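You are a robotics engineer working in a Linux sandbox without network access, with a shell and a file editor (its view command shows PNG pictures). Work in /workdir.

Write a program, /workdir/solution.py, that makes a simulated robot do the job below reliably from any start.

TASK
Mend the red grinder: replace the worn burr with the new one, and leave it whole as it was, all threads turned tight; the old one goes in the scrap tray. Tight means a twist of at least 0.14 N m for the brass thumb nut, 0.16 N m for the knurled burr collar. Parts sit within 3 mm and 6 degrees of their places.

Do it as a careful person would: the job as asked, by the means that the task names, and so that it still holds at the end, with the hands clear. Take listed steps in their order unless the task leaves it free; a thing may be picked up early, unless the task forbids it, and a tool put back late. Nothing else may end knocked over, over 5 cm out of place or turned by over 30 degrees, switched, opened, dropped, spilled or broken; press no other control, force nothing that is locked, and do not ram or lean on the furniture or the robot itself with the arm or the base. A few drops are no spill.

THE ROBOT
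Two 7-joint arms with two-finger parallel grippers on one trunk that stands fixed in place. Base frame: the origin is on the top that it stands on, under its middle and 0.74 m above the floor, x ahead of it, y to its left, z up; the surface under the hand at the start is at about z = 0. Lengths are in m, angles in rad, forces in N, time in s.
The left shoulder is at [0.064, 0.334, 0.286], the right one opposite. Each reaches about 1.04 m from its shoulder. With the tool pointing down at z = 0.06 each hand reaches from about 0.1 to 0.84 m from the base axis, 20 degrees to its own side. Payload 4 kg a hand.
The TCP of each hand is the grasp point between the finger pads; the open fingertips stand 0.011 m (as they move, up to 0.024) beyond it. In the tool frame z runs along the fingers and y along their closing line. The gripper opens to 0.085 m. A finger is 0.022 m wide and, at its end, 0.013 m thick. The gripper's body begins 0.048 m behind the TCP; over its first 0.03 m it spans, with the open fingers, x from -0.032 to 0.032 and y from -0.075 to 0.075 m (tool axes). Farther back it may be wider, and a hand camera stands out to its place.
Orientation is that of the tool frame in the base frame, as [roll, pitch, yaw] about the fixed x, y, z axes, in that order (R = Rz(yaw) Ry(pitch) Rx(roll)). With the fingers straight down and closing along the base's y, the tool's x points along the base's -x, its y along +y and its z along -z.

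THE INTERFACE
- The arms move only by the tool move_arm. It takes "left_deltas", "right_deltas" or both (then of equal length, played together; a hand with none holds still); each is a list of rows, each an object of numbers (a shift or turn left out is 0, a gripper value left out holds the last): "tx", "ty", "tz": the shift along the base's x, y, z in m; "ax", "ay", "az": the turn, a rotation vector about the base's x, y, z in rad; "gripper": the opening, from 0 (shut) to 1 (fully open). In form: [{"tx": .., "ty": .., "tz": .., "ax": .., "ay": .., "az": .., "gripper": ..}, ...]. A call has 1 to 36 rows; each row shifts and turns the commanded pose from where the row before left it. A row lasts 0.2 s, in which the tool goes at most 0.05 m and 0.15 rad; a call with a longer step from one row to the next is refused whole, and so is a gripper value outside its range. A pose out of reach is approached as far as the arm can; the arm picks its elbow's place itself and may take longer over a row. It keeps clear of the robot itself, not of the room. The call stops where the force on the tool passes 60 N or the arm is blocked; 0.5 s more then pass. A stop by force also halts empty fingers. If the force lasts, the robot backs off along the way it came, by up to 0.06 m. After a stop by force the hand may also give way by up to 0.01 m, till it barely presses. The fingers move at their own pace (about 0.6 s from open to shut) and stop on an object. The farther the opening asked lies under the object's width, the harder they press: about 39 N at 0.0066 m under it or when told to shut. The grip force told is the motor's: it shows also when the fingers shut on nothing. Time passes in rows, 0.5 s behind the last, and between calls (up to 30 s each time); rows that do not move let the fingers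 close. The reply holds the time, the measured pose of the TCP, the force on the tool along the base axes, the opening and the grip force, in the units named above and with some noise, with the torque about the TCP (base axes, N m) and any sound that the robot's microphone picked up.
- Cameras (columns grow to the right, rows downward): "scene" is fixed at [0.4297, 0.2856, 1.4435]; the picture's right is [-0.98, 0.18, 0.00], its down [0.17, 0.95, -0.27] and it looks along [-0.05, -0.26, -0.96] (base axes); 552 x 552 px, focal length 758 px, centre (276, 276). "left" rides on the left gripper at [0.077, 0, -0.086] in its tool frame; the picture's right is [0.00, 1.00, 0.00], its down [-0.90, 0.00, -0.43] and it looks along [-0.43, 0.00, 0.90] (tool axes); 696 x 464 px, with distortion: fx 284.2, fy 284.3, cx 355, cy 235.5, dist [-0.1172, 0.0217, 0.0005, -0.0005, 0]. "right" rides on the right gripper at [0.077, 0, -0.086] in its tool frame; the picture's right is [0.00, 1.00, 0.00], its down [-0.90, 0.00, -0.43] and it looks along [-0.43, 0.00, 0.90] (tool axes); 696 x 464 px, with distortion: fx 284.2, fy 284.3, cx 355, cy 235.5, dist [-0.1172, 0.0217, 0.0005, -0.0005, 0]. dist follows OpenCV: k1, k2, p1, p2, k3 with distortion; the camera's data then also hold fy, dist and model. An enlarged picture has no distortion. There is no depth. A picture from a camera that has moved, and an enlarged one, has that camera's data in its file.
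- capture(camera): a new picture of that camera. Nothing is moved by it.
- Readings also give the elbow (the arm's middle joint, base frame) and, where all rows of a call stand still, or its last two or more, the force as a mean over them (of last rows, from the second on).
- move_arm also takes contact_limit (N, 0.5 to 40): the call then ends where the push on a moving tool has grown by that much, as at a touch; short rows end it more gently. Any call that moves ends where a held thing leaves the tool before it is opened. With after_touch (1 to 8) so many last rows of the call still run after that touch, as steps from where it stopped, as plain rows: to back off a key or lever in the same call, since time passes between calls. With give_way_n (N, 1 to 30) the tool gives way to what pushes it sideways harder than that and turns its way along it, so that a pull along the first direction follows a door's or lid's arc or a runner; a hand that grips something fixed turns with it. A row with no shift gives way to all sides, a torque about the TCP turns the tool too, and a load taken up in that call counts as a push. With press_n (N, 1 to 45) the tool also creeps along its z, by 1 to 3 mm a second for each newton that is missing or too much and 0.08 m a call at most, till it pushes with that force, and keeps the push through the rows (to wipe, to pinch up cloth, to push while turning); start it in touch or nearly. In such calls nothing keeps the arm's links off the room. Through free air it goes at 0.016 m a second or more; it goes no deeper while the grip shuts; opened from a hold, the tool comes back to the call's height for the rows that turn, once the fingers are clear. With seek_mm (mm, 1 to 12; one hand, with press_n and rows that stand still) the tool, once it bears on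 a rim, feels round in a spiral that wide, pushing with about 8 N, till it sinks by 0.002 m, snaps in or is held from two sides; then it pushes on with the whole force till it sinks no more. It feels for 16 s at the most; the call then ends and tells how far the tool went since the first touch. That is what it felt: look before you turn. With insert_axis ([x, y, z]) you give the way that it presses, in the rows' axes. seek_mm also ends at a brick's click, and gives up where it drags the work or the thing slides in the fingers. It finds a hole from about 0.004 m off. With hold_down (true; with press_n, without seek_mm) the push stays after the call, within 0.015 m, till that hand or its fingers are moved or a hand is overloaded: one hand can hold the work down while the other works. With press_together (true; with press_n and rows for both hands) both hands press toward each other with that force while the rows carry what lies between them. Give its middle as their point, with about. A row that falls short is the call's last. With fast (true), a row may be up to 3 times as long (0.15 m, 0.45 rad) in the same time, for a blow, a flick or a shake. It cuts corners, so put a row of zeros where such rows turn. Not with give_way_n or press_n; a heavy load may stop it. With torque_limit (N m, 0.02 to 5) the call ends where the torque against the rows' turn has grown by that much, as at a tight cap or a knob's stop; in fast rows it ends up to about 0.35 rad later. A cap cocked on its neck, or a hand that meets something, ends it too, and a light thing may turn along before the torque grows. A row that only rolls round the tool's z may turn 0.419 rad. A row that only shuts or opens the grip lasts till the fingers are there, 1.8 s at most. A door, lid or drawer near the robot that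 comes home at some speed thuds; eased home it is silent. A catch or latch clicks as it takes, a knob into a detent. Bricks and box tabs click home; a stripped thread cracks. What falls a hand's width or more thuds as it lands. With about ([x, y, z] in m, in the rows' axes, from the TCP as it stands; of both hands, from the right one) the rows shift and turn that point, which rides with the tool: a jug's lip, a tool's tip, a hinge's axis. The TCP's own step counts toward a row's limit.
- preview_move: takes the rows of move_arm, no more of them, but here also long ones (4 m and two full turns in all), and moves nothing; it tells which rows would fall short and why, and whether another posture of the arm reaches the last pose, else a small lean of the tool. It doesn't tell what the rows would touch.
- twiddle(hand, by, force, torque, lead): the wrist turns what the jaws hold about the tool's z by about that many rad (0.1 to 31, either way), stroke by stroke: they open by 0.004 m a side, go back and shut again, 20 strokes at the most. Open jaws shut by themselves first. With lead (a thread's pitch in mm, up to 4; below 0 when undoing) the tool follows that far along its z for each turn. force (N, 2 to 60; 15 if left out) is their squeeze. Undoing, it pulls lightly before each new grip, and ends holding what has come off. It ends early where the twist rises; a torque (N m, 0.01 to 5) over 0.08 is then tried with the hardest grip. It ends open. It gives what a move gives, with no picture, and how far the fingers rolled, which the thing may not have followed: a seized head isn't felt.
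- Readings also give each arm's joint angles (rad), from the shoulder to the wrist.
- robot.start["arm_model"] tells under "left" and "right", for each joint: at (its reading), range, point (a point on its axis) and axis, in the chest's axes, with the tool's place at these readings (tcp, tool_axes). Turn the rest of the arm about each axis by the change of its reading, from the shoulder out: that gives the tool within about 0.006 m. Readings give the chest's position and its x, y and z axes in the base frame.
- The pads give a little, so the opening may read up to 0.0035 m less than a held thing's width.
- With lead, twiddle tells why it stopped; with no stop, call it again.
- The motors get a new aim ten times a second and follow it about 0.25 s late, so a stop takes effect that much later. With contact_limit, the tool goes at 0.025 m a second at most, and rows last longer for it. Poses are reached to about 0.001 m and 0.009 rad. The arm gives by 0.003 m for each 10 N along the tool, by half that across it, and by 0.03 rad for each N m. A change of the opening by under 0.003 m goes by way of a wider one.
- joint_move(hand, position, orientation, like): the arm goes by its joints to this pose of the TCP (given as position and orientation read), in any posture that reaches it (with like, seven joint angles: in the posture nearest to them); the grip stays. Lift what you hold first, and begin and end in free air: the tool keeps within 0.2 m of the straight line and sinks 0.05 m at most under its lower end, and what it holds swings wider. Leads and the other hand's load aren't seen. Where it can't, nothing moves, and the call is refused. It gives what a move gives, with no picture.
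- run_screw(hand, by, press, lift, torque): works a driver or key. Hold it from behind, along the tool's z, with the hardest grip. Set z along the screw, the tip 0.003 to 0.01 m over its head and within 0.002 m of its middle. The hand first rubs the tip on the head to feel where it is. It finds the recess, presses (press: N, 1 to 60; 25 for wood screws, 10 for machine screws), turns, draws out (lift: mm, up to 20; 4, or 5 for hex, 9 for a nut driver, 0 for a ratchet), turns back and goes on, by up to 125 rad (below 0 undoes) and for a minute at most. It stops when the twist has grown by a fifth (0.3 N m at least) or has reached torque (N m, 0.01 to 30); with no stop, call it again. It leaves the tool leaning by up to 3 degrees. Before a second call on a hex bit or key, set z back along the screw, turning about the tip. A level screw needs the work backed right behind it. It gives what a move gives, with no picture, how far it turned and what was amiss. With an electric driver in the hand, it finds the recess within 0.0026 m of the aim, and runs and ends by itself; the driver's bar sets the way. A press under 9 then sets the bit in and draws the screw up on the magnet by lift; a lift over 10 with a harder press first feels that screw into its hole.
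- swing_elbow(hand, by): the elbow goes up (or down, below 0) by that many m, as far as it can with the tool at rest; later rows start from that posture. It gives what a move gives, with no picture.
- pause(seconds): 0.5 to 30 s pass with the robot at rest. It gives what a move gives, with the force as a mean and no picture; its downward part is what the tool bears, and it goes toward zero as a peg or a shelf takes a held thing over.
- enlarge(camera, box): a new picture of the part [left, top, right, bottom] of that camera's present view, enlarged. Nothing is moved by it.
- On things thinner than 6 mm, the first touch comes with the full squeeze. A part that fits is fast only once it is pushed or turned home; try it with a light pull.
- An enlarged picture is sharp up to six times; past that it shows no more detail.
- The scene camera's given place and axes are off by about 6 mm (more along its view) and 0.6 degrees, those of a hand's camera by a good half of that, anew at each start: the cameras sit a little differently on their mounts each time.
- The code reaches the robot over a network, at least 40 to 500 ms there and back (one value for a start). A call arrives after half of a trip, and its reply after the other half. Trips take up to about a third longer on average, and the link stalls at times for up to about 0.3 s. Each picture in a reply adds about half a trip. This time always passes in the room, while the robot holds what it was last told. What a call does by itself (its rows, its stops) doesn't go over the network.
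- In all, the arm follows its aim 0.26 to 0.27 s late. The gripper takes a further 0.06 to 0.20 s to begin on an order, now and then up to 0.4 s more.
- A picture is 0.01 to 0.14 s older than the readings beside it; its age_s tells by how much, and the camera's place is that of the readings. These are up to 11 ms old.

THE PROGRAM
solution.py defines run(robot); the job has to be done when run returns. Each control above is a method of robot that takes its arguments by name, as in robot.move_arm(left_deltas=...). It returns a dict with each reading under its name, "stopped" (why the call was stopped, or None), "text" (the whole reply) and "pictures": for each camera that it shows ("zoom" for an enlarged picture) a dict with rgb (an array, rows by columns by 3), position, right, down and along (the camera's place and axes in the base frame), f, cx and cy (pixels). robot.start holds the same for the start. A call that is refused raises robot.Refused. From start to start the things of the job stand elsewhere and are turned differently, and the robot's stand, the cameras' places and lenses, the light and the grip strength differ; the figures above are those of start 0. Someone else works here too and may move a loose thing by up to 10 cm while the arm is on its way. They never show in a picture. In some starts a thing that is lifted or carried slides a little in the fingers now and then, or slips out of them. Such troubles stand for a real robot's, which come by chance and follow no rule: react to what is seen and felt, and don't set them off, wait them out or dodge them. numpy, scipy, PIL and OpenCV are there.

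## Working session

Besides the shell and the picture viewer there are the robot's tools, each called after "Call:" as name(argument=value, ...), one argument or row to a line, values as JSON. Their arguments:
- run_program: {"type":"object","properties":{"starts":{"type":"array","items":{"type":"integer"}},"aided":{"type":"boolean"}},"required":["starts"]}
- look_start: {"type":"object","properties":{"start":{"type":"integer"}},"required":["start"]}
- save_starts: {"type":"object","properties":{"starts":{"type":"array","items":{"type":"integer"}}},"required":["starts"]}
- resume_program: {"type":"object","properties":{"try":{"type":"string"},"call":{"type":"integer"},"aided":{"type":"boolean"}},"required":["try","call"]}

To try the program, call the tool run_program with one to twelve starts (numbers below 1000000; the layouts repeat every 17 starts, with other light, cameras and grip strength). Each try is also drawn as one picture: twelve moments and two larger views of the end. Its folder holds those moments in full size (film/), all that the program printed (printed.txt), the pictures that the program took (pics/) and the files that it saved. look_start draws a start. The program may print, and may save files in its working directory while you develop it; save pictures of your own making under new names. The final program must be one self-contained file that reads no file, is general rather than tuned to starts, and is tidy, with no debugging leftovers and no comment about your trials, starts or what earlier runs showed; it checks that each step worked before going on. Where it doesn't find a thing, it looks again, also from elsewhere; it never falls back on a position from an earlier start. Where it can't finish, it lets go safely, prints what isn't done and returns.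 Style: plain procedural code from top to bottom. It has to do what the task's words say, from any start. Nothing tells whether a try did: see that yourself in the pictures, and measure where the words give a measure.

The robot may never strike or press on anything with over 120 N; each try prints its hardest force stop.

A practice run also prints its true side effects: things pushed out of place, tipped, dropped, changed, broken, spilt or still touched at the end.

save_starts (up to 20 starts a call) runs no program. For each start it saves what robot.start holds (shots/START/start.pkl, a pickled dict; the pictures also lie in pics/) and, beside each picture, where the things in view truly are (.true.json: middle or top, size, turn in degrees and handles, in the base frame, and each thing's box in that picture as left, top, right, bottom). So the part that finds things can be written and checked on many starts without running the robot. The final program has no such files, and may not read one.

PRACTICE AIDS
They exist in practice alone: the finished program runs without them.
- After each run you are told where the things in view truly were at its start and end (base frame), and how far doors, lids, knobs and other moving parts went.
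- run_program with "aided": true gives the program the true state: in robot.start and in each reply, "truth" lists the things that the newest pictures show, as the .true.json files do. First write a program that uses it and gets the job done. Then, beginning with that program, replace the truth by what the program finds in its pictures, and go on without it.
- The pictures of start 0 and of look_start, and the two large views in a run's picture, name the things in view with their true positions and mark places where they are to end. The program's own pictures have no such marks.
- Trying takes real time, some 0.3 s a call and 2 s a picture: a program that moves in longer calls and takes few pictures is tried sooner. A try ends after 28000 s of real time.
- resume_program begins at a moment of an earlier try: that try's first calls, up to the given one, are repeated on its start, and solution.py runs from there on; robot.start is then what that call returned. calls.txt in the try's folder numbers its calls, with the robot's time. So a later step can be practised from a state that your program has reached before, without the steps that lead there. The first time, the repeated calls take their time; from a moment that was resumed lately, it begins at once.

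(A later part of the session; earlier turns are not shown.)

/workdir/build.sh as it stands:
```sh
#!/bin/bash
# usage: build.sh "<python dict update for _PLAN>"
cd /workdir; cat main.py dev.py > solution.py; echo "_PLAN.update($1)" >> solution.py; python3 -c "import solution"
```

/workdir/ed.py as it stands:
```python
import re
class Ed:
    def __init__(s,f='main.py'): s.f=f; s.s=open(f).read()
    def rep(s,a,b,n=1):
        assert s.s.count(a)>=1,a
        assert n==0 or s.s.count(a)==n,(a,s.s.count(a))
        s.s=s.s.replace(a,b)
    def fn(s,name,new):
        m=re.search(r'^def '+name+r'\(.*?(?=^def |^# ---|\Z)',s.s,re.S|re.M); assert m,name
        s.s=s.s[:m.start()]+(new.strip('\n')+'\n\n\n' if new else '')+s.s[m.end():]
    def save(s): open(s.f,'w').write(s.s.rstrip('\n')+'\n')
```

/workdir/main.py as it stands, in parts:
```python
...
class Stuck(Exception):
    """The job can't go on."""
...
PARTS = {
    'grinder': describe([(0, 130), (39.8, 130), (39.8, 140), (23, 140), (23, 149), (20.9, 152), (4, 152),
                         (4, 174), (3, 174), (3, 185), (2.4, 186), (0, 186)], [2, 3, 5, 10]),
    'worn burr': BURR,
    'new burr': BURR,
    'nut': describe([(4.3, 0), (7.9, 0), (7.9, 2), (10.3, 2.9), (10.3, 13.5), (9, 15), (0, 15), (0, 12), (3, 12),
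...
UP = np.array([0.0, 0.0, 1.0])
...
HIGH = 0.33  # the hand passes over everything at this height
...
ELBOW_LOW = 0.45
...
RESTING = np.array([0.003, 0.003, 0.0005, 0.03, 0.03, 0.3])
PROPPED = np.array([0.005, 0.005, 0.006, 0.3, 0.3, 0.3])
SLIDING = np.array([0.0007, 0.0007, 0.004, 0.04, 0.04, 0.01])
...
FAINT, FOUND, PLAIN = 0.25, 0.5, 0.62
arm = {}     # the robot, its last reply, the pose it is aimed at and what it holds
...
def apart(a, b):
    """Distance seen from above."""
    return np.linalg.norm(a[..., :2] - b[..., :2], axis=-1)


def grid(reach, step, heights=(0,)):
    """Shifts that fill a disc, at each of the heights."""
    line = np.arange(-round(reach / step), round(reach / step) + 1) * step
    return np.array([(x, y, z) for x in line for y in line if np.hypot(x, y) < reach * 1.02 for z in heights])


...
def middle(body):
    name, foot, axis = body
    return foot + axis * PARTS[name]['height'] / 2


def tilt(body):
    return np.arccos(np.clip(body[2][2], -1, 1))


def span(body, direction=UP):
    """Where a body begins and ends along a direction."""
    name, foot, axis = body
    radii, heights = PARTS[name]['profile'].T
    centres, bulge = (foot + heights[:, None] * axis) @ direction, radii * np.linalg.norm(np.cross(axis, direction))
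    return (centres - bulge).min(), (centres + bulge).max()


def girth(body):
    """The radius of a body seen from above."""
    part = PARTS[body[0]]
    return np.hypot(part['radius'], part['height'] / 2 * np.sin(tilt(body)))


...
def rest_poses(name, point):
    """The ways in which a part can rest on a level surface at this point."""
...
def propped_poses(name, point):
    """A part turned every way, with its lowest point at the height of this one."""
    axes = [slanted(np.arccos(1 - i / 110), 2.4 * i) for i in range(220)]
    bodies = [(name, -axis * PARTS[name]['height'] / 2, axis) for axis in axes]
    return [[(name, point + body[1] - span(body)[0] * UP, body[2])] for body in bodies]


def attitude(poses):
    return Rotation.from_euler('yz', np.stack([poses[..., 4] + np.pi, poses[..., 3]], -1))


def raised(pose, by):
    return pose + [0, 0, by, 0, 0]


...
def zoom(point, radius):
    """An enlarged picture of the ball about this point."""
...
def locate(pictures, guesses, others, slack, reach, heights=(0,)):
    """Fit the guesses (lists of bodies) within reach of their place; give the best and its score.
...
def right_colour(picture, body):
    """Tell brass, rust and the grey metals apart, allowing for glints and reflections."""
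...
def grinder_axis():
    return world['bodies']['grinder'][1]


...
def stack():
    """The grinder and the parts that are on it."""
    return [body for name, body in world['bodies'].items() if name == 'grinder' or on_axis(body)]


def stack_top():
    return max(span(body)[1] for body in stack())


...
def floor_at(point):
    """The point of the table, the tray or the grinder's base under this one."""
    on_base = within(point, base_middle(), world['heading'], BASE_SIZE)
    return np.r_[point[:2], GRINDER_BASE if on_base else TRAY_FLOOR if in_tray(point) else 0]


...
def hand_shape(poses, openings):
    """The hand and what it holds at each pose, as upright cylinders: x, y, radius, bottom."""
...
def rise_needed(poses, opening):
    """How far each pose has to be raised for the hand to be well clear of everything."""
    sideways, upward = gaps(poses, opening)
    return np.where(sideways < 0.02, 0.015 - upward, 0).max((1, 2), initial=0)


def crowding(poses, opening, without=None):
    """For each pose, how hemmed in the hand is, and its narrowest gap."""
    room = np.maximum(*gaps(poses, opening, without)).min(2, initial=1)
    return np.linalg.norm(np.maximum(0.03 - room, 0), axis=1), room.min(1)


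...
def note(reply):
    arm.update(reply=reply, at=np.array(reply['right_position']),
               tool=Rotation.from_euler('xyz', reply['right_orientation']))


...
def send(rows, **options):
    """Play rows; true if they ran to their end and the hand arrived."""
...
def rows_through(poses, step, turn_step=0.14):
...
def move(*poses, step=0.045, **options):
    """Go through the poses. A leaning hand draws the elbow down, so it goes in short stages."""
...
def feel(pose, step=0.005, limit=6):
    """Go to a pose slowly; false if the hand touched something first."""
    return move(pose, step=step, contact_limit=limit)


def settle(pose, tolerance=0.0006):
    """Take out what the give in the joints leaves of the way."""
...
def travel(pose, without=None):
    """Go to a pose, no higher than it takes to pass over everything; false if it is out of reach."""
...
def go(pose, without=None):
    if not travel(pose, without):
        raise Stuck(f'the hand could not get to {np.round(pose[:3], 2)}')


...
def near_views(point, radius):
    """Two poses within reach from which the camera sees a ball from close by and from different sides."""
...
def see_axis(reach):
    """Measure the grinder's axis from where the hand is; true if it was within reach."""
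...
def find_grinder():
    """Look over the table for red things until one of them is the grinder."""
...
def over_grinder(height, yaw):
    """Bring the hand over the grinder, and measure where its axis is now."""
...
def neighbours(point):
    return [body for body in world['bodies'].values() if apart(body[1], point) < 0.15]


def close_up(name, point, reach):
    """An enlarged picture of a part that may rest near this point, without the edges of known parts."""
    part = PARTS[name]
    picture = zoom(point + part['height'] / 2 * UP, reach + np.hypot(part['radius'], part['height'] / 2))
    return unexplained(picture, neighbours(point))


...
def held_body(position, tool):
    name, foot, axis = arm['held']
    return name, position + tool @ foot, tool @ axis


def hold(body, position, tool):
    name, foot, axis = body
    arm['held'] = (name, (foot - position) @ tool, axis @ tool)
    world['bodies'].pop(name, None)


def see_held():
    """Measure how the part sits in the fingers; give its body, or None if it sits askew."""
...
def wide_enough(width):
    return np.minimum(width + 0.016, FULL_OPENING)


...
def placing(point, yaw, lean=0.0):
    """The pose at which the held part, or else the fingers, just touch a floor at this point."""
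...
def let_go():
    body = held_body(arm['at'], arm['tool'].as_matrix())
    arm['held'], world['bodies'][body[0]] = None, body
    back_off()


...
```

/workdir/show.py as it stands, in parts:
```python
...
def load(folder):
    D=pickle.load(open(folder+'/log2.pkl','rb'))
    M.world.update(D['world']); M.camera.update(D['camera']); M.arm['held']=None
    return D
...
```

```bash
cd /workdir && export OMP_NUM_THREADS=1 OPENBLAS_NUM_THREADS=1; (time python3 bench.py main > b_new.txt) 2>&1 | grep real; grep -c " OK " b_new.txt; grep -E "MISS|WRONG|start19" b_new.txt; echo; grep " OK " b_new.txt | grep -v "T  0" | cut -c1-130; grep " rej " b_new.txt | grep -v "| 0.[012]"
```

```text
real	8m4.038s
82
  8 ns/019_start19 collar    there=0 T178 z0.049 rej 1 | 0.16 t179 e233.6 2s
  9 ns/019_start19 collar    there=1 T178 z0.049 OK  2 | 0.46 t  3 e16.3 | 0.34 t  1 e15.9 | 0.58 t178 e 0.7 39s
 10 ns/019_start19 collar    there=0 T178 z0.049 rej 1 | 0.10 t 90 e537.5 2s
 11 ns/019_start19 collar    there=0 T178 z0.049 rej 2 | 0.29 t 89 e438.9 | 0.19 t 90 e438.8 | 0.30 t109 e475.7 29s
 12 ns/019_start19 collar    there=0 T178 z0.049 rej 2 | 0.25 t 90 e 7.0 | 0.28 t 90 e82.1 | 0.40 t  1 e 2.8 39s
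 13 ns/019_start19 collar    there=0 T178 z0.049 rej 1 | 0.17 t 90 e229.8 1s
 14 ns/019_start19 collar    there=0 T178 z0.049 rej 2 | 0.48 t 94 e405.2 | 0.20 t 89 e403.2 | 0.27 t 80 e411.3 21s
 94 017_7          worn burr there=1 T107 z0.049 MISS 2 | 0.21 t115 e36.9 1s

  0 ns/019_start17 funnel    there=1 T 73 z0.029 OK  2 | 0.67 t 73 e 0.4 | 0.63 t 73 e 0.2 20s
  1 ns/019_start17 funnel    there=1 T 73 z0.029 OK  2 | 0.76 t 74 e 0.5 | 0.74 t 73 e 0.5 14s
  4 ns/019_start18 funnel    there=1 T 73 z0.029 OK  2 | 0.63 t 73 e 0.5 | 0.63 t 73 e 0.6 15s
  7 ns/019_start18 funnel    there=1 T 73 z0.029 OK  2 | 0.63 t 73 e 0.7 | 0.62 t 73 e 0.6 14s
  9 ns/019_start19 collar    there=1 T178 z0.049 OK  2 | 0.46 t  3 e16.3 | 0.34 t  1 e15.9 | 0.58 t178 e 0.7 39s
 15 ns/019_start20 funnel    there=1 T 73 z0.029 OK  2 | 0.75 t 73 e 0.5 | 0.72 t 73 e 0.4 12s
 18 ns/019_start20 nut       there=1 T 90 z0.010 OK  2 | 0.70 t 91 e 0.4 | 0.52 t 90 e 1.8 | 0.53 t 14 e 3.0 16s
 24 ns/019_start20 nut       there=1 T 90 z0.010 OK  2 | 0.77 t 91 e 0.4 | 0.67 t 90 e 0.4 5s
 25 ns/019_start21 funnel    there=1 T 73 z0.029 OK  2 | 0.67 t 73 e 0.6 | 0.71 t 73 e 0.5 19s
 26 ns/019_start21 funnel    there=1 T 73 z0.029 OK  2 | 0.74 t 73 e 0.7 | 0.75 t 73 e 0.6 7s
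 27 ns/019_start21 collar    there=1 T 90 z0.030 OK  2 | 0.75 t 90 e 1.0 | 0.68 t 90 e 1.0 11s
 29 ns/019_start22 funnel    there=1 T180 z0.028 OK  2 | 0.74 t180 e 0.2 | 0.74 t180 e 0.2 26s
 30 ns/019_start22 funnel    there=1 T 73 z0.029 OK  2 | 0.88 t 73 e 0.1 | 0.81 t 73 e 0.3 8s
 31 ns/019_start22 nut       there=1 T 90 z0.010 OK  2 | 0.72 t 90 e 1.1 | 0.66 t 90 e 1.7 5s
 32 ns/019_start22 nut       there=1 T 90 z0.010 OK  2 | 0.71 t 90 e 1.1 | 0.72 t 90 e 0.9 5s
 33 ns/019_start22 nut       there=1 T 90 z0.010 OK  2 | 0.79 t 90 e 0.7 | 0.76 t 91 e 0.6 4s
 34 ns/019_start22 nut       there=1 T 90 z0.010 OK  2 | 0.76 t 90 e 0.6 | 0.77 t 90 e 0.5 3s
 37 ns/019_start23 worn burr there=1 T115 z0.014 OK  2 | 0.77 t115 e 0.4 | 0.74 t115 e 0.4 6s
 38 ns/019_start23 worn burr there=1 T114 z0.018 OK  2 | 0.73 t114 e 0.6 | 0.78 t114 e 0.5 3s
 43 ns/019_start23 nut       there=1 T180 z0.008 OK  2 | 0.72 t180 e 0.9 | 0.78 t179 e 0.9 5s
 44 ns/019_start23 nut       there=1 T 90 z0.010 OK  2 | 0.73 t 91 e 0.5 | 0.73 t 91 e 0.4 7s
 46 ns/019_start23 worn burr there=1 T114 z0.018 OK  2 | 0.73 t114 e 0.1 | 0.79 t114 e 0.5 4s
 47 ns/019_start24 funnel    there=1 T 73 z0.029 OK  2 | 0.68 t 73 e 0.2 | 0.69 t 73 e 0.4 19s
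 48 ns/019_start24 funnel    there=1 T 73 z0.029 OK  2 | 0.72 t 73 e 0.8 | 0.78 t 73 e 0.8 10s
 49 ns/019_start24 collar    there=1 T 90 z0.030 OK  2 | 0.62 t 90 e 0.4 | 0.68 t 90 e 0.5 13s
 52 ns/019_start25 new burr  there=1 T180 z0.012 OK  2 | 0.79 t180 e 0.5 | 0.78 t180 e 0.5 4s
 53 ns/019_start25 new burr  there=1 T115 z0.014 OK  2 | 0.75 t115 e 0.6 | 0.78 t115 e 0.7 3s
 54 ns/019_start26 collar    there=1 T 90 z0.030 OK  2 | 0.66 t 90 e 0.4 | 0.62 t 90 e 0.8 | 0.62 t 90 e 1.2 41s
 55 ns/019_start26 collar    there=1 T 90 z0.030 OK  2 | 0.72 t 90 e 0.6 | 0.73 t 90 e 0.6 11s
 68 ns/019_start27 nut       there=1 T 90 z0.010 OK  2 | 0.71 t 90 e 0.4 | 0.70 t 90 e 0.4 6s
 69 ns/019_start27 nut       there=1 T 90 z0.010 OK  2 | 0.75 t 90 e 0.5 | 0.74 t 90 e 0.2 6s
 70 ns/019_start27 nut       there=1 T 90 z0.010 OK  2 | 0.73 t 90 e 0.5 | 0.73 t 90 e 0.2 6s
 71 ns/019_start27 nut       there=1 T 90 z0.010 OK  2 | 0.75 t 90 e 0.5 | 0.74 t 90 e 0.3 6s
 72 ns/019_start27 nut       there=1 T 90 z0.010 OK  2 | 0.74 t 90 e 0.4 | 0.74 t 90 e 0.3 6s
 73 ns/019_start27 nut       there=1 T 90 z0.010 OK  2 | 0.79 t 90 e 1.0 | 0.72 t 90 e 1.1 4s
 74 ns/019_start27 nut       there=1 T 90 z0.010 OK  2 | 0.75 t 90 e 1.0 | 0.74 t 90 e 0.4 5s
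 75 ns/019_start27 nut       there=1 T 90 z0.010 OK  2 | 0.80 t 90 e 1.0 | 0.73 t 90 e 1.0 4s
 78 ns/019_start28 funnel    there=1 T 73 z0.029 OK  2 | 0.62 t 73 e 0.3 | 0.62 t 73 e 1.1 14s
 80 017_0          worn burr there=1 T115 z0.014 OK  2 | 0.83 t115 e 0.4 | 0.83 t115 e 0.6 3s
 81 017_2          funnel    there=1 T 90 z0.030 OK  2 | 0.72 t 90 e 0.5 | 0.69 t 90 e 0.8 13s
 82 017_3          funnel    there=1 T 73 z0.029 OK  2 | 0.63 t 73 e 0.5 | 0.71 t 73 e 0.6 15s
 84 017_5          funnel    there=1 T180 z0.028 OK  2 | 0.77 t180 e 0.1 | 0.75 t180 e 0.2 11s
 86 017_5          nut       there=1 T 52 z0.010 OK  2 | 0.69 t 53 e 1.2 | 0.70 t 52 e 1.1 6s
 88 017_6          funnel    there=1 T 73 z0.029 OK  2 | 0.75 t 73 e 0.6 | 0.77 t 73 e 0.8 14s
 89 017_6          collar    there=1 T 90 z0.030 OK  2 | 0.69 t 89 e 0.4 | 0.65 t 90 e 0.2 16s
 90 017_6          nut       there=1 T 52 z0.010 OK  2 | 0.72 t 52 e 0.4 | 0.75 t 52 e 0.7 5s
 91 017_7          funnel    there=1 T180 z0.028 OK  2 | 0.79 t180 e 0.3 | 0.78 t180 e 0.3 12s
 93 017_7          nut       there=1 T 90 z0.010 OK  2 | 0.51 t 90 e 2.7 | 0.63 t 90 e 0.4 6s
 95 017_7          new burr  there=1 T 45 z0.021 OK  2 | 0.34 t  1 e11.6 | 0.28 t116 e 8.3 | 0.70 t 45 e 0.5 23s
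 96 017_9          funnel    there=1 T 73 z0.029 OK  2 | 0.64 t 73 e 0.4 | 0.71 t 73 e 0.3 16s
 97 017_9          collar    there=1 T180 z0.033 OK  1 | 0.78 t180 e 0.5 2s
 98 017_9          nut       there=1 T 52 z0.010 OK  2 | 0.76 t 52 e 0.2 | 0.70 t 53 e 0.5 6s
 99 017_9          worn burr there=1 T115 z0.014 OK  2 | 0.82 t115 e 0.3 | 0.82 t115 e 0.4 4s
100 017_11         funnel    there=1 T180 z0.028 OK  2 | 0.84 t179 e 1.1 | 0.86 t180 e 0.9 14s
101 017_12         funnel    there=1 T 73 z0.028 OK  2 | 0.68 t 73 e 1.0 | 0.66 t 73 e 1.0 27s
104 017_12         new burr  there=1 T115 z0.014 OK  1 | 0.71 t115 e 0.7 2s
106 017_15         funnel    there=1 T 73 z0.029 OK  2 | 0.81 t 73 e 0.5 | 0.79 t 73 e 0.6 11s
107 017_15         nut       there=1 T 90 z0.010 OK  2 | 0.69 t 90 e 0.8 | 0.73 t 90 e 0.6 6s
108 017_15         worn burr there=1 T115 z0.014 OK  2 | 0.86 t115 e 0.8 | 0.74 t115 e 0.7 4s
111 017_16         collar    there=1 T 90 z0.030 OK  2 | 0.73 t 90 e 0.8 | 0.72 t 90 e 0.5 12s
112 017_16         nut       there=1 T 90 z0.010 OK  2 | 0.82 t 90 e 0.7 | 0.77 t 90 e 0.6 4s
113 017_16         worn burr there=1 T115 z0.014 OK  2 | 0.89 t115 e 1.3 | 0.86 t115 e 1.3 4s
```

```bash
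cd /workdir && for s in 22 23; do grep -E " e 0\.[23]|swing e|choose_grip \[|< free_spot" runs/019_start$s/out.txt | cut -c1-150 | head -60; echo; done; python3 - <<'E'
import pickle,glob
s=pickle.load(open(glob.glob('shots/*/start.pkl')[0],'rb'))
for k,v in s['arm_model']['right'].items(): print(k,v)
E
```

```text
  41   85.7    < free_spot [[0.65, -0.38, 0.0],-2.400]
  62  133.1    < choose_grip [-3.9, -0.663, 0.0]
  73  161.1    < free_spot [[0.45, -0.08, 0.0],-2.400]
  89  191.0    < choose_grip [-2.378, 0.0, 0.0]
 100  212.8    < free_spot [[0.45, -0.08, 0.0],-2.700]
 102  216.8      travel [0.446, -0.0808, 0.0964] F [-1.2, -0.1, -1.2] M -0.03 o 0.059 j7 -1.955 e 0.3411
 103  223.7      swing e [0.4729, -0.3841, 0.3451] [0.4461, -0.0809, 0.0966] None
 104  224.8      travel [0.4459, -0.0809, 0.0689] F [0.5, -0.6, -0.3] M -0.01 o 0.059 j7 -1.871 e 0.278
 105  226.1      set_down [0.4467, -0.0822, 0.0494] F [-0.1, 1.6, 1.2] M 0.03 o 0.059 j7 -1.787 e 0.225 stopped in row 12 (right hand): the force on t
 106  229.4      set_opening [0.4467, -0.0822, 0.0493] F [0.07, -0.01, -0.07] M -0.05 o 0.0757 j7 -1.789 e 0.225
 107  230.9      swing e [0.4786, -0.3819, 0.2835] [0.4459, -0.0815, 0.0494] None
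 108  232.4      back_off [0.4465, -0.0823, 0.1095] F [-0.3, 0.5, -0.4] M 0.0 o 0.0757 j7 -1.97 e 0.3683
 110  233.9       swing e [0.4695, -0.3928, 0.3654] [0.4466, -0.0824, 0.1093] None
 112  237.4       swing e [0.3144, -0.3871, 0.618] [0.4474, -0.0812, 0.1324] None
 149  328.2    < free_spot [[0.65, -0.38, 0.0],-2.400]
 214  492.8    < free_spot [[0.31, -0.24, 0.0],-2.400]
 240  566.2    < choose_grip [-1.5, -0.663, 0.0]
 257  601.7    < choose_grip [-4.636, 0.838, 0.0]
 281  625.0    < free_spot [[0.61, -0.16, 0.0],-3.900]
 299  659.9    < choose_grip [-2.319, 0.0, 0.0]
 315  676.9    < free_spot [[0.63, -0.18, 0.0],-1.500]
 326  699.5    < choose_grip [-1.511, 0.419, 0.0]
 337  719.5    < free_spot [[0.31, -0.24, 0.0],-0.900]
 386  805.8    < choose_grip [-2.4, 0.0, 0.0]
 416  853.1    < choose_grip [-2.4, 0.0, 0.0]
 436  890.5    < choose_grip [-1.2, -0.663, 0.0]
 448  911.1    < free_spot [[0.31, -0.24, 0.0],-1.500]
 460  929.5    < choose_grip [-1.2, 0.0, 0.0]
 535 1117.1    < choose_grip [-2.4, 0.0, 0.0]
 581 1212.3    < choose_grip [-2.4, 0.0, 0.0]

  47   81.7    < free_spot [[0.47, -0.2, 0.0],-2.400]
  94  185.0    < free_spot [[0.33, -0.26, 0.0],-2.400]
 173  367.8    < free_spot [[0.19, -0.06, 0.0],-1.200]
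 220  467.4    < choose_grip [-2.673, 0.0, 0.005]
 270  572.8    < choose_grip [-0.9, 0.0, 0.0]
 294  614.2    < choose_grip [-1.2, 0.0, 0.0]
 336  707.1    < choose_grip [-4.2, 0.838, 0.0]
 360  749.2    < free_spot [[0.57, -0.16, 0.0],-4.200]
 368  766.6      swing e [0.4356, -0.2663, 0.4648] [0.5784, -0.1743, 0.027] None
 379  783.3    < choose_grip [-4.21, 0.838, 0.0]
 382  790.0      travel [0.5622, -0.1443, 0.0675] F [0.1, -0.8, 1.1] M 0.01 o 0.0374 j7 -1.297 e 0.3336
 383  791.7      settle [0.5643, -0.1442, 0.0671] F [0.1, -0.6, 0.1] M -0.01 o 0.0374 j7 -1.293 e 0.3373
 385  793.0      pick [0.5642, -0.1443, 0.0672] F [0.05, 0.18, -0.09] M 0.01 o 0.0374 j7 -1.293 e 0.3373
 386  794.7      close_on [0.5648, -0.1443, 0.0255] F [-0.2, 0.4, 0.0] M 0.01 o 0.0374 j7 -1.337 e 0.3107
 387  797.4      set_opening [0.5647, -0.1443, 0.0258] F [0.0, 0.15, 0.21] M -0.01 o 0.0193 j7 -1.337 e 0.3107
 388  798.8      pick [0.5648, -0.1445, 0.045] F [0.1, 0.3, 0.4] M 0.0 o 0.0193 j7 -1.318 e 0.3261
 389  800.7    < free_spot [[0.17, -0.12, 0.0],-1.800]
 390  800.7      swing e [0.2931, -0.0524, 0.4988] [0.5647, -0.144, 0.0451] None
 404  826.7    < choose_grip [-1.8, 0.0, 0.0]
 482 1004.6    < choose_grip [-2.4, 0.0, 0.0]
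 537 1111.3    < choose_grip [-2.4, 0.0, 0.0]

at [-1.29224, -0.24958, -0.81943, 1.45089, -0.18937, 1.85808, -2.70753]
range [[-3.05433, 3.05433], [-2.19911, 2.19911], [-3.05433, 3.05433], [0.03491, 2.53073], [-3.05433, 3.05433], [-2.04204, 2.04204], [-3.05433, 3.05433]]
point [[0.06, -0.33, -0.1283], [0.0548, -0.3315, 0.0], [0.0344, -0.2833, 0.2039], [0.0231, -0.2278, 0.4066], [0.2074, -0.3064, 0.4645], [0.2996, -0.3489, 0.4945], [0.2997, -0.3488, 0.3271]]
axis [[0.0, 0.0, 1.0], [0.9615, 0.275, 0.0], [0.0679, -0.2374, -0.969], [0.4616, 0.8686, -0.1805], [-0.87, 0.4035, -0.2833], [0.4207, 0.9072, 0.0001], [-0.0001, -0.0001, 1.0]]
slides [False, False, False, False, False, False, False]
tcp [0.2997, -0.3487, 0.185]
tool_axes [[-1.0, 0.0001, -0.0001], [0.0001, 1.0, 0.0001], [0.0001, 0.0001, -1.0]]
```

```bash
cd /workdir && cat > e2.py <<'E'
from ed import Ed
e=Ed()
e.rep('''HIGH = 0.33  # the hand passes over everything at this height
''','''HIGH = 0.33  # the hand passes over everything at this height
SAG = 0.03  # how far a part may have slid down in the fingers unnoticed
''')
e.rep('''(*middle(body)[:2], girth(body), span(body)[0])])''','''(*middle(body)[:2], girth(body), span(body)[0] - SAG)])''')
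e.rep('''def obstacles(without=None):''','''def floors_near(point, reach):
    """The heights, measured from this point, of the floors within reach of it."""
    return np.unique([floor_at(point + shift)[2] for shift in grid(reach, reach / 4)]) - point[2]


def obstacles(without=None):''')
e.rep('''        if not options and arm['reply']['right_elbow'][2] < ELBOW_LOW:
            note(arm['robot'].swing_elbow(hand='right', by=0.2))
        if not send(rows[i:i + stage], **options):
            return False
''','''        if not send(rows[i:i + stage], **options):
            return False
        if not options and arm['reply']['right_elbow'][2] < ELBOW_LOW:
            note(arm['robot'].swing_elbow(hand='right', by=0.2))
''')
e.rep('''        if np.linalg.norm(error * [1, 1, 0.6]) < tolerance or np.linalg.norm(error) > 0.015:
            return
''','''        touching = np.linalg.norm(arm['reply']['right_force']) > 8
        if touching or np.linalg.norm(error * [1, 1, 0.6]) < tolerance or np.linalg.norm(error) > 0.015:
            return
''')
e.fn('reachable','''
def level_over(height):
    """The present pose without its lean, and at least this high."""
    return np.r_[arm['aim'][:2], max(arm['aim'][2], height), arm['aim'][3], 0]


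def reachable(pose):
    rows = rows_through([level_over(0.2), np.r_[pose[:2], max(pose[2], 0.2), pose[3:]], pose], 0.2, 0.6)
    return 'fall short' not in arm['robot'].preview_move(right_deltas=rows)['text']


def rise():
    """Take the hand straight up, clear of everything."""
    if arm['aim'][2] < HIGH + 0.02:
        move(raised(arm['aim'], 0.05), level_over(HIGH + 0.07))
''')
e.rep('''    if arm['aim'][2] < HIGH + 0.02:
        move(raised(arm['aim'], HIGH + 0.04 - arm['aim'][2]))
    try:''','''    rise()
    try:''')
e.rep('''            rise = np.maximum(rise_needed(path, opening), 0.075 - hand_shape(path, opening)[..., 3].min(1))
            ramps = path[:, 2] + rise - 0.04''','''            lift = np.maximum(rise_needed(path, opening), 0.06 - hand_shape(path, opening)[..., 3].min(1))
            ramps = path[:, 2] + lift - 0.04''')
e.rep('''    """Bring the hand over the grinder, and measure where its axis is now."""
    for _ in range(3):
        go(np.r_[grinder_axis()[:2], height, yaw, 0])
        if not see_axis(0.01):
            find_grinder()
        elif apart(arm['at'], grinder_axis()) < 0.006:
            return
    raise Stuck('the grinder does not show clearly')
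''','''    """Bring the hand over the grinder and measure its axis anew; false if a held part hangs askew."""
    for _ in range(4):
        go(np.r_[grinder_axis()[:2], height, yaw, 0])
        if arm['held'] and not see_held():
            return False
        if not see_axis(0.01):
            find_grinder()
        elif apart(arm['at'], grinder_axis()) < 0.006:
            return True
    raise Stuck('the grinder does not show clearly')
''')
e.fn('examine','''
def examine(name, point, reach):
    """Go and look for a part near a point of the table; from two sides unless it plainly stands there."""
    radius, others = PARTS[name]['radius'], neighbours(point)
    pictures, guesses, floors, score = [], rest_poses(name, point), floors_near(point, reach + radius), 0
    for pose in near_views(point + radius * UP, radius):
        if travel(pose):
            pictures.append(close_up(name, point, reach))
            (body,), score = locate(pictures, guesses, others, RESTING, reach, floors)
            if score < FAINT or score > PLAIN and tilt(body) < 0.07 and len(floors) == 1:
                break
            guesses.append([body])
    if len(pictures) > 1 and score < PLAIN:
        (propped,), better = locate(pictures, propped_poses(name, point), others, PROPPED, reach,
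                                    np.arange(floors.min(), floors.max() + 0.013, 0.006))
        if better > max(score + 0.1, FOUND):
            body, score = propped, better
    return body if score > FOUND and any(right_colour(picture, body) for picture in pictures) else None
''')
e.rep('''    picture = zoom(guess[1] + 0.8 * part['height'] * UP, part['radius'] + 0.015)
    (body,), score = locate([picture], [[guess]], stack(), SLIDING, 0.003, np.arange(-0.012, 0.008, 0.001))
    if score < FOUND or tilt(body) > 0.07:
        return None
    hold(body, picture['tcp'], picture['tool'])
    return body
''','''    picture = zoom(guess[1] + 0.8 * part['height'] * UP, part['radius'] + 0.015)
    (body,), score = locate([picture], [[guess]], stack(), SLIDING, 0.003, np.arange(-0.015, 0.012, 0.001))
    if score < FOUND or tilt(body) > 0.07:
        return None
    hold(body, picture['tcp'], picture['tool'])
    return body
''')
e.fn('set_down','''
def set_down(pose):
    go(raised(pose, SAG + 0.015))
    feel(raised(pose, -0.006), step=0.002, limit=3)
    let_go()
''')
e.rep('''        cost += crowding(poses, wide_enough(arm['reply']['right_opening']))[0]
''','''        wrists = poses[:, :3] + attitude(poses).apply([0, 0, -0.31])
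        cost += crowding(poses, wide_enough(arm['reply']['right_opening']))[0]
        cost += 0.3 * np.maximum(0.3 - apart(wrists, arm['shoulder']), 0)
''')
e.rep('''        over_grinder(placing(stack_top() * UP, yaw)[2] + 0.02, yaw)
        body = see_held()
        if not body:
            return False
        pose = np.r_[arm['at'] + grinder_axis() + (part['entry'] + 0.003) * UP - body[1], yaw, 0]
        if feel(pose):
            settle(pose)
''','''        if not over_grinder(placing(stack_top() * UP, yaw)[2] + SAG + 0.01, yaw):
            return False
        foot = held_body(arm['at'], arm['tool'].as_matrix())[1]
        pose = np.r_[arm['at'] + grinder_axis() + (part['entry'] + 0.003) * UP - foot, yaw, 0]
        if feel(pose):
            settle(pose)
''')
e.rep('''    move(raised(arm['aim'], max(HIGH + 0.05 - arm['aim'][2], 0)))
''','''    rise()
''')
e.save()
E
python3 e2.py && python3 -c "import main" && grep -n "rise\b" main.py | head -30
```

```text
282:            below, above = [rise * (eye_radius * np.cos(angles) - radius) > flare * (eye_height - height)
283:                            for flare, rise in (faces[i - 1], faces[i])]
288:            flare, rise = faces[i]
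289:            grazing = (radius + flare / rise * (eye_height - height)) / eye_radius if rise > step else 1
292:                line, count = rise * axis + flare * out, int(rise / step)
717:def rise():
725:    rise()
1126:    """Loosen the grip and rise."""
1426:    rise()
```

```bash
cd /workdir && cat > e3.py <<'E'
from ed import Ed
e=Ed()
e.rep('def rise():','def go_up():')
e.rep('    rise()\n','    go_up()\n',2)
e.rep('''            lift = np.maximum(rise_needed(path, opening), 0.06 - hand_shape(path, opening)[..., 3].min(1))
            ramps = path[:, 2] + lift - 0.04''','''            lowest = hand_shape(path, opening)[..., 3].min(1) + SAG * bool(arm['held'])
            rise = np.maximum(rise_needed(path, opening), 0.075 - lowest)
            ramps = path[:, 2] + rise - 0.04''')
e.rep("np.arange(-0.015, 0.012, 0.001))","np.arange(-SAG, 0.012, 0.001))")
e.save()
E
python3 e3.py && ./build.sh "p=0.45,most=4,each=1"
```

```text
(no output)
```

Call:
run_program(
  starts=[17,19,20,22,29,30,31,32,33,34,35,36],
  aided=true,
)

```text
start 17: the program ran to its end; ended at 1032 s after 472 calls; force stops 0; side effects: gr burr worn was dropped, not set down; picture: runs/020_start17/film.png
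truly, at the start (base frame, m): red grinder middle [0.478, -0.14, 0.093], turned 86.0 degrees; new burr middle [0.299, 0.038, 0.012], turned -159.0 degrees; bean funnel middle [0.446, -0.138, 0.223], turned 86.0 degrees; brass thumb nut middle [0.446, -0.138, 0.183], turned 86.0 degrees; knurled burr collar middle [0.446, -0.138, 0.173], turned 86.0 degrees; scrap top [0.156, 0.099, 0.004], turned 135.0 degrees
truly, at the end (base frame, m): red grinder middle [0.478, -0.14, 0.093], turned 86.0 degrees; new burr middle [0.446, -0.137, 0.164], turned -125.0 degrees; bean funnel middle [0.446, -0.137, 0.223], turned 81.0 degrees; brass thumb nut middle [0.446, -0.138, 0.183], turned 56.0 degrees; knurled burr collar middle [0.446, -0.138, 0.173], turned -44.0 degrees; worn burr middle [0.159, 0.105, 0.016], turned 91.0 degrees; scrap top [0.156, 0.099, 0.004], turned 135.0 degrees; scrap tray middle [0.156, 0.099, 0.014], turned 135.0 degrees
DROP worn burr at [0.1556, 0.1025, 0.072] call 166
The worn burr slipped out of the fingers.
The nut slipped out of the fingers.
The nut slipped out of the fingers.
DROP collar at [0.6159, -0.2686, 0.1309] call 389
The collar slipped out of the fingers.
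The grinder is mended, and the worn burr is in the scrap tray.
 470 1026.0  > withdraw
 472 1031.5  END minelbow 0.4389 wall 1649 mount [-2.429, -2.254, -7.664, -4.512, 2.967, 1.326] bias [0.686, -0.787, 0.0] [76.843, 0.056, -86.15] heading 0.0

start 19: the program ran to its end; ended at 598 s after 219 calls; force stops 0; side effects: gr collar on the floor; picture: runs/020_start19/film.png
truly, at the start (base frame, m): red grinder middle [0.344, -0.179, 0.093], turned 85.0 degrees; new burr middle [0.262, 0.192, 0.012], turned 51.0 degrees; bean funnel middle [0.313, -0.176, 0.223], turned 85.0 degrees; brass thumb nut middle [0.313, -0.176, 0.183], turned 85.0 degrees; knurled burr collar middle [0.313, -0.176, 0.173], turned 85.0 degrees; scrap top [0.12, 0.134, 0.004], turned 135.0 degrees; leaflet middle [0.3, -0.559, 0.133], turned 140.0 degrees
truly, at the end (base frame, m): red grinder middle [0.344, -0.179, 0.093], turned 85.0 degrees; new burr middle [0.262, 0.192, 0.012], turned 51.0 degrees; bean funnel middle [0.39, -0.021, 0.028], turned 84.0 degrees; brass thumb nut middle [0.313, -0.176, 0.183], turned 84.0 degrees; knurled burr collar middle [0.765, -1.32, -0.71], turned 64.0 degrees; worn burr middle [0.313, -0.176, 0.164], turned 85.0 degrees; scrap top [0.12, 0.134, 0.004], turned 135.0 degrees; scrap tray middle [0.12, 0.134, 0.014], turned 135.0 degrees
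DROP collar at [0.3435, -0.2114, 0.2925] call 88
The collar slipped out of the fingers.
Stopped: the collar was not found. Not done: take off the collar, take off the nut, take off the worn burr, fit the new burr, fit the nut, fit the collar, fit the funnel, check the worn burr
 218  583.9  > withdraw
 219  598.1  END minelbow 0.5286 wall 1195 mount [1.631, 0.646, 2.529, 0.344, -5.681, 3.009] bias [0.53, -0.371, 0.0] [76.795, 0.045, -86.185] heading 354.0

start 20: the program ran to its end; ended at 830 s after 424 calls; force stops 0; side effects: none; picture: runs/020_start20/film.png
truly, at the start (base frame, m): red grinder middle [0.461, -0.253, 0.093], turned 91.0 degrees; new burr middle [0.369, -0.053, 0.012], turned 69.0 degrees; bean funnel middle [0.43, -0.253, 0.223], turned 91.0 degrees; brass thumb nut middle [0.43, -0.253, 0.183], turned 91.0 degrees; knurled burr collar middle [0.43, -0.253, 0.173], turned 91.0 degrees; scrap top [0.191, 0.064, 0.004], turned 135.0 degrees
truly, at the end (base frame, m): red grinder middle [0.461, -0.254, 0.093], turned 91.0 degrees; new burr middle [0.429, -0.254, 0.164], turned 65.0 degrees; bean funnel middle [0.429, -0.255, 0.223], turned 94.0 degrees; brass thumb nut middle [0.429, -0.254, 0.183], turned 137.0 degrees; knurled burr collar middle [0.429, -0.254, 0.173], turned -50.0 degrees; worn burr middle [0.192, 0.067, 0.016], turned 93.0 degrees; scrap top [0.191, 0.064, 0.004], turned 135.0 degrees; scrap tray middle [0.191, 0.064, 0.014], turned 135.0 degrees
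DROP funnel at [0.5307, -0.4206, 0.0932] call 48
The funnel slipped out of the fingers.
DROP nut at [0.4837, -0.1115, 0.1018] call 173
The nut slipped out of the fingers.
The grinder is mended, and the worn burr is in the scrap tray.
 422  824.5  > withdraw
 424  829.5  END minelbow 0.4848 wall 1341 mount [-2.169, 0.543, -3.382, 3.31, -5.888, 0.855] bias [0.775, 0.33, 0.0] [76.801, 0.125, -86.276] heading 3.0000000000000004

start 22: the program ran to its end; ended at 1165 s after 523 calls; force stops 0; side effects: none; picture: runs/020_start22/film.png
truly, at the start (base frame, m): red grinder middle [0.499, -0.257, 0.093], turned 131.0 degrees; new burr middle [0.291, -0.078, 0.012], turned 137.0 degrees; bean funnel middle [0.476, -0.278, 0.223], turned 131.0 degrees; brass thumb nut middle [0.476, -0.278, 0.183], turned 131.0 degrees; knurled burr collar middle [0.476, -0.278, 0.173], turned 131.0 degrees; scrap top [0.191, 0.064, 0.004], turned 135.0 degrees; leaflet middle [0.363, -0.545, 0.133], turned 141.0 degrees
truly, at the end (base frame, m): red grinder middle [0.498, -0.257, 0.093], turned 132.0 degrees; new burr middle [0.475, -0.278, 0.164], turned 137.0 degrees; bean funnel middle [0.474, -0.277, 0.223], turned -91.0 degrees; brass thumb nut middle [0.475, -0.278, 0.183], turned -173.0 degrees; knurled burr collar middle [0.475, -0.278, 0.173], turned -10.0 degrees; worn burr middle [0.19, 0.067, 0.016], turned 127.0 degrees; scrap top [0.191, 0.064, 0.004], turned 135.0 degrees; scrap tray middle [0.191, 0.064, 0.014], turned 135.0 degrees
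DROP funnel at [0.6222, -0.3627, 0.1802] call 43
The funnel slipped out of the fingers.
DROP nut at [0.3888, -0.2546, 0.1797] call 192
The nut slipped out of the fingers.
DROP worn burr at [0.4525, -0.2526, 0.2549] call 298
The worn burr slipped out of the fingers.
The nut slipped out of the fingers.
The grinder is mended, and the worn burr is in the scrap tray.
 521 1158.7  > withdraw
 523 1164.4  END minelbow 0.3233 wall 1948 mount [1.535, 3.134, 2.363, -1.037, 2.007, 4.276] bias [0.769, -0.589, 0.0] [76.87, -0.016, -86.166] heading 45.0

start 29: the program ran to its end; ended at 736 s after 346 calls; force stops 0; side effects: gr scrap was pushed out of place; picture: runs/020_start29/film.png
truly, at the start (base frame, m): red grinder middle [0.283, -0.14, 0.093], turned 114.0 degrees; new burr middle [0.323, 0.131, 0.012], turned 2.0 degrees; bean funnel middle [0.254, -0.152, 0.223], turned 114.0 degrees; brass thumb nut middle [0.254, -0.152, 0.183], turned 114.0 degrees; knurled burr collar middle [0.254, -0.152, 0.173], turned 114.0 degrees; scrap top [0.208, 0.072, 0.004], turned -156.0 degrees; leaflet middle [0.433, -0.528, 0.133], turned 125.0 degrees
truly, at the end (base frame, m): red grinder middle [0.283, -0.14, 0.093], turned 114.0 degrees; new burr middle [0.323, 0.131, 0.012], turned 2.0 degrees; bean funnel middle [0.467, -0.2, 0.028], turned 116.0 degrees; brass thumb nut middle [0.371, 0.022, 0.008], turned 171.0 degrees; knurled burr collar middle [0.451, -0.059, 0.033], turned 105.0 degrees; worn burr middle [0.612, -0.22, 0.016], turned -86.0 degrees; scrap top [0.549, -0.207, 0.004], turned -86.0 degrees; scrap tray middle [0.549, -0.207, 0.014], turned -86.0 degrees
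DROP funnel at [0.2854, -0.1595, 0.2991] call 43
The funnel slipped out of the fingers.
DROP collar at [0.2809, -0.1377, 0.2917] call 102
The collar slipped out of the fingers.
DROP nut at [0.3119, -0.0658, 0.171] call 190
The nut slipped out of the fingers.
DROP worn burr at [0.2162, 0.029, 0.1966] call 262
The worn burr slipped out of the fingers.
Stopped: the scrap tray was not found. Not done: take off the worn burr, fit the new burr, fit the nut, fit the collar, fit the funnel, check the worn burr
 342  724.0      set_down [0.611, -0.2196, 0.0281] F [-0.2, 0.3, 0.7] M 0.03 o 0.0266 j7 1.417 e 0.5463 stopped in row 26 (right hand): the force on the tool changed by as much as was asked; the comma
 346  736.1  END minelbow 0.4128 wall 1288 mount [0.455, -3.195, 1.451, -0.462, 3.908, -0.599] bias [0.826, -0.709, 0.0] [76.818, -0.025, -86.251] heading 27.0

start 30: the program ran to its end; ended at 1166 s after 584 calls; force stops 0; side effects: none; picture: runs/020_start30/film.png
truly, at the start (base frame, m): red grinder middle [0.378, -0.118, 0.093], turned 158.0 degrees; new burr middle [0.318, 0.157, 0.012], turned -38.0 degrees; bean funnel middle [0.366, -0.147, 0.223], turned 158.0 degrees; brass thumb nut middle [0.366, -0.147, 0.183], turned 158.0 degrees; knurled burr collar middle [0.366, -0.147, 0.173], turned 158.0 degrees; scrap top [0.191, 0.134, 0.004], turned 135.0 degrees; leaflet middle [0.432, -0.579, 0.133], turned 139.0 degrees
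truly, at the end (base frame, m): red grinder middle [0.375, -0.119, 0.093], turned 160.0 degrees; new burr middle [0.364, -0.149, 0.164], turned -14.0 degrees; bean funnel middle [0.363, -0.149, 0.223], turned -61.0 degrees; brass thumb nut middle [0.364, -0.149, 0.183], turned -172.0 degrees; knurled burr collar middle [0.364, -0.149, 0.173], turned 17.0 degrees; worn burr middle [0.191, 0.137, 0.018], turned 112.0 degrees; scrap top [0.191, 0.134, 0.004], turned 135.0 degrees; scrap tray middle [0.191, 0.134, 0.014], turned 135.0 degrees
DROP funnel at [0.4812, -0.2048, 0.2182] call 45
The funnel slipped out of the fingers.
DROP worn burr at [0.2947, -0.0325, 0.2115] call 189
The worn burr slipped out of the fingers.
DROP new burr at [0.3177, 0.155, 0.0997] call 262
The new burr slipped out of the fingers.
The funnel slipped out of the fingers.
The grinder is mended, and the worn burr is in the scrap tray.
 582 1160.5  > withdraw
 584 1166.3  END minelbow 0.3287 wall 1915 mount [0.18, -0.658, -7.479, 2.032, -4.153, -1.189] bias [0.726, 0.638, 0.0] [76.695, 0.049, -86.249] heading 69.0

start 31: the program ran to its end; ended at 628 s after 428 calls; force stops 0; side effects: none; picture: runs/020_start31/film.png
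truly, at the start (base frame, m): red grinder middle [0.401, -0.025, 0.093], turned 113.0 degrees; new burr middle [0.329, -0.17, 0.012], turned 47.0 degrees; bean funnel middle [0.372, -0.037, 0.223], turned 113.0 degrees; brass thumb nut middle [0.372, -0.037, 0.183], turned 113.0 degrees; knurled burr collar middle [0.372, -0.037, 0.173], turned 113.0 degrees; scrap top [0.253, 0.171, 0.004], turned -96.0 degrees
truly, at the end (base frame, m): red grinder middle [0.401, -0.025, 0.093], turned 113.0 degrees; new burr middle [0.328, -0.17, 0.012], turned 46.0 degrees; bean funnel middle [0.494, -0.181, 0.028], turned -38.0 degrees; brass thumb nut middle [0.372, -0.037, 0.183], turned 113.0 degrees; knurled burr collar middle [0.026, -0.258, 0.033], turned -50.0 degrees; worn burr middle [0.372, -0.037, 0.164], turned 113.0 degrees; scrap top [0.253, 0.171, 0.004], turned -96.0 degrees
DROP funnel at [0.4511, -0.1789, 0.1336] call 45
The funnel slipped out of the fingers.
DROP collar at [0.336, -0.0595, 0.2927] call 238
The collar slipped out of the fingers.
Stopped: there is no room to set the collar down. Not done: take off the collar, take off the nut, take off the worn burr, fit the new burr, fit the nut, fit the collar, fit the funnel, check the worn burr
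 425  594.6     withdraw [0.0149, -0.2524, 0.0517] F [0.5, 0.2, -2.5] M -0.02 o 0.0597 j7 -2.527 e 0.5427 stopped in row 6 (right hand): the force on the tool changed by as much as was asked; the comm
 428  628.2  END minelbow 0.3406 wall 1156 mount [-2.035, -1.796, -8.409, -4.432, 9.566, -3.913] bias [0.286, -1.103, 0.0] [76.791, 0.138, -85.988] heading 27.0

start 32: the program ran to its end; ended at 1185 s after 585 calls; force stops 0; side effects: none; picture: runs/020_start32/film.png
truly, at the start (base frame, m): red grinder middle [0.435, -0.234, 0.093], turned -175.0 degrees; new burr middle [0.269, -0.115, 0.012], turned -178.0 degrees; bean funnel middle [0.437, -0.266, 0.223], turned -175.0 degrees; knurled burr collar middle [0.437, -0.266, 0.173], turned -175.0 degrees; scrap top [0.307, 0.016, 0.004], turned -51.0 degrees; scrap tray middle [0.307, 0.016, 0.014], turned -51.0 degrees; leaflet middle [0.319, -0.54, 0.133], turned 125.0 degrees
truly, at the end (base frame, m): red grinder middle [0.428, -0.237, 0.093], turned -165.0 degrees; new burr middle [0.436, -0.267, 0.164], turned 180.0 degrees; bean funnel middle [0.436, -0.267, 0.223], turned 56.0 degrees; knurled burr collar middle [0.436, -0.267, 0.173], turned -77.0 degrees; worn burr middle [0.311, 0.018, 0.018], turned 97.0 degrees; scrap top [0.313, 0.022, 0.004], turned -48.0 degrees; scrap tray middle [0.313, 0.022, 0.014], turned -48.0 degrees
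DROP funnel at [0.497, -0.389, 0.2185] call 48
The funnel slipped out of the fingers.
DROP collar at [0.4477, -0.2878, 0.2925] call 155
The collar slipped out of the fingers.
DROP nut at [0.524, -0.1955, 0.1496] call 272
The nut slipped out of the fingers.
DROP worn burr at [0.3925, -0.1744, 0.2099] call 318
The worn burr slipped out of the fingers.
The grinder is mended, and the worn burr is in the scrap tray.
 583 1179.0  > withdraw
 585 1185.1  END minelbow 0.4208 wall 1944 mount [-1.744, -0.531, -2.875, 3.9, -4.994, 0.304] bias [0.611, -0.561, 0.0] [76.92, -0.055, -86.053] heading 96.00000000000001

start 33: the program ran to its end; ended at 1034 s after 510 calls; force stops 0; side effects: gr burr worn was dropped, not set down; picture: runs/020_start33/film.png
truly, at the start (base frame, m): red grinder middle [0.439, -0.118, 0.093], turned 77.0 degrees; new burr middle [0.29, 0.046, 0.012], turned -40.0 degrees; bean funnel middle [0.408, -0.111, 0.223], turned 77.0 degrees; knurled burr collar middle [0.408, -0.111, 0.173], turned 77.0 degrees; scrap top [0.191, 0.134, 0.004], turned 135.0 degrees
truly, at the end (base frame, m): red grinder middle [0.437, -0.118, 0.093], turned 78.0 degrees; new burr middle [0.407, -0.112, 0.164], turned 28.0 degrees; bean funnel middle [0.406, -0.112, 0.223], turned -40.0 degrees; knurled burr collar middle [0.407, -0.112, 0.173], turned 57.0 degrees; worn burr middle [0.201, 0.133, 0.016], turned 91.0 degrees; scrap top [0.191, 0.134, 0.004], turned 135.0 degrees; scrap tray middle [0.191, 0.134, 0.014], turned 135.0 degrees
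DROP funnel at [0.6296, -0.1802, 0.0947] call 50
The funnel slipped out of the fingers.
DROP collar at [0.3409, -0.2407, 0.1308] call 130
The collar slipped out of the fingers.
DROP nut at [0.4091, 0.0083, 0.1101] call 231
The nut slipped out of the fingers.
DROP worn burr at [0.1906, 0.1395, 0.1866] call 271
The worn burr slipped out of the fingers.
The grinder is mended, and the worn burr is in the scrap tray.
 508 1028.8  > withdraw
 510 1034.3  END minelbow 0.4198 wall 1690 mount [-1.114, -1.566, -5.494, 2.535, -0.105, 2.801] bias [-0.336, -1.001, 0.0] [76.776, -0.031, -86.072] heading 348.0

start 34: the program ran to its end; ended at 1073 s after 484 calls; force stops 0; side effects: none; picture: runs/020_start34/film.png
truly, at the start (base frame, m): red grinder middle [0.478, -0.14, 0.093], turned 86.0 degrees; new burr middle [0.299, 0.038, 0.012], turned -159.0 degrees; bean funnel middle [0.446, -0.138, 0.223], turned 86.0 degrees; brass thumb nut middle [0.446, -0.138, 0.183], turned 86.0 degrees; knurled burr collar middle [0.446, -0.138, 0.173], turned 86.0 degrees; worn burr middle [0.446, -0.138, 0.164], turned 86.0 degrees; scrap top [0.156, 0.099, 0.004], turned 135.0 degrees; leaflet middle [0.418, -0.519, 0.133], turned 154.0 degrees
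truly, at the end (base frame, m): red grinder middle [0.478, -0.14, 0.093], turned 86.0 degrees; new burr middle [0.447, -0.138, 0.164], turned -125.0 degrees; bean funnel middle [0.447, -0.137, 0.223], turned 87.0 degrees; brass thumb nut middle [0.446, -0.138, 0.183], turned -173.0 degrees; knurled burr collar middle [0.446, -0.138, 0.173], turned -124.0 degrees; worn burr middle [0.156, 0.103, 0.016], turned 88.0 degrees; scrap top [0.156, 0.099, 0.004], turned 135.0 degrees; scrap tray middle [0.156, 0.099, 0.014], turned 135.0 degrees
DROP funnel at [0.4657, -0.2035, 0.2984] call 46
The funnel slipped out of the fingers.
DROP collar at [0.4593, -0.1489, 0.289] call 315
The collar slipped out of the fingers.
The grinder is mended, and the worn burr is in the scrap tray.
 482 1067.1  > withdraw
 484 1073.0  END minelbow 0.403 wall 1782 mount [-3.738, 0.063, 1.088, -2.655, -2.152, 1.678] bias [0.346, -0.55, 0.0] [76.698, 0.082, -86.193] heading 357.0

start 35: the program ran to its end; ended at 873 s after 418 calls; force stops 0; side effects: none; picture: runs/020_start35/film.png
truly, at the start (base frame, m): red grinder middle [0.481, -0.116, 0.093], turned 146.0 degrees; new burr middle [0.277, -0.029, 0.012], turned 162.0 degrees; bean funnel middle [0.463, -0.142, 0.223], turned 146.0 degrees; knurled burr collar middle [0.463, -0.142, 0.173], turned 146.0 degrees; scrap top [0.191, 0.134, 0.004], turned 135.0 degrees; leaflet middle [0.478, -0.546, 0.133], turned 122.0 degrees
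truly, at the end (base frame, m): red grinder middle [0.48, -0.116, 0.093], turned 147.0 degrees; new burr middle [0.463, -0.143, 0.164], turned 162.0 degrees; bean funnel middle [0.463, -0.142, 0.223], turned 145.0 degrees; knurled burr collar middle [0.463, -0.143, 0.173], turned 5.0 degrees; worn burr middle [0.191, 0.135, 0.016], turned 143.0 degrees; scrap top [0.191, 0.134, 0.004], turned 135.0 degrees; scrap tray middle [0.191, 0.134, 0.014], turned 135.0 degrees
DROP nut at [0.5778, -0.1415, 0.1518] call 157
The nut slipped out of the fingers.
DROP worn burr at [0.3042, 0.0206, 0.2017] call 193
The worn burr slipped out of the fingers.
The grinder is mended, and the worn burr is in the scrap tray.
 416  867.9  > withdraw
 418  873.1  END minelbow 0.4026 wall 1393 mount [1.266, -3.554, -5.835, 3.817, -1.725, 4.314] bias [-0.74, -0.646, 0.0] [76.777, -0.051, -86.131] heading 57.00000000000001

start 36: the program ran to its end; ended at 660 s after 234 calls; force stops 0; side effects: gr collar on the floor; picture: runs/020_start36/film.png
truly, at the start (base frame, m): red grinder middle [0.344, -0.179, 0.093], turned 85.0 degrees; new burr middle [0.262, 0.192, 0.012], turned 51.0 degrees; bean funnel middle [0.313, -0.176, 0.223], turned 85.0 degrees; brass thumb nut middle [0.313, -0.176, 0.183], turned 85.0 degrees; knurled burr collar middle [0.313, -0.176, 0.173], turned 85.0 degrees; scrap top [0.12, 0.134, 0.004], turned 135.0 degrees
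truly, at the end (base frame, m): red grinder middle [0.344, -0.179, 0.093], turned 84.0 degrees; new burr middle [0.262, 0.192, 0.012], turned 51.0 degrees; bean funnel middle [0.39, -0.34, 0.028], turned 84.0 degrees; brass thumb nut middle [0.312, -0.176, 0.183], turned 84.0 degrees; knurled burr collar middle [0.496, 0.22, -0.71], turned -121.0 degrees; worn burr middle [0.312, -0.176, 0.164], turned 84.0 degrees; scrap top [0.12, 0.134, 0.004], turned 135.0 degrees; leaflet middle [0.3, -0.559, 0.133], turned 140.0 degrees
DROP collar at [0.3718, -0.0533, 0.1359] call 91
The collar slipped out of the fingers.
Stopped: the collar was not found. Not done: take off the collar, take off the nut, take off the worn burr, fit the new burr, fit the nut, fit the collar, fit the funnel, check the worn burr
 233  659.1  > withdraw
 234  660.3  END minelbow 0.5264 wall 1364 mount [-0.381, 1.967, -1.673, -0.211, 1.811, 7.197] bias [-0.815, 0.646, 0.0] [76.944, 0.015, -86.073] heading 357.0
```

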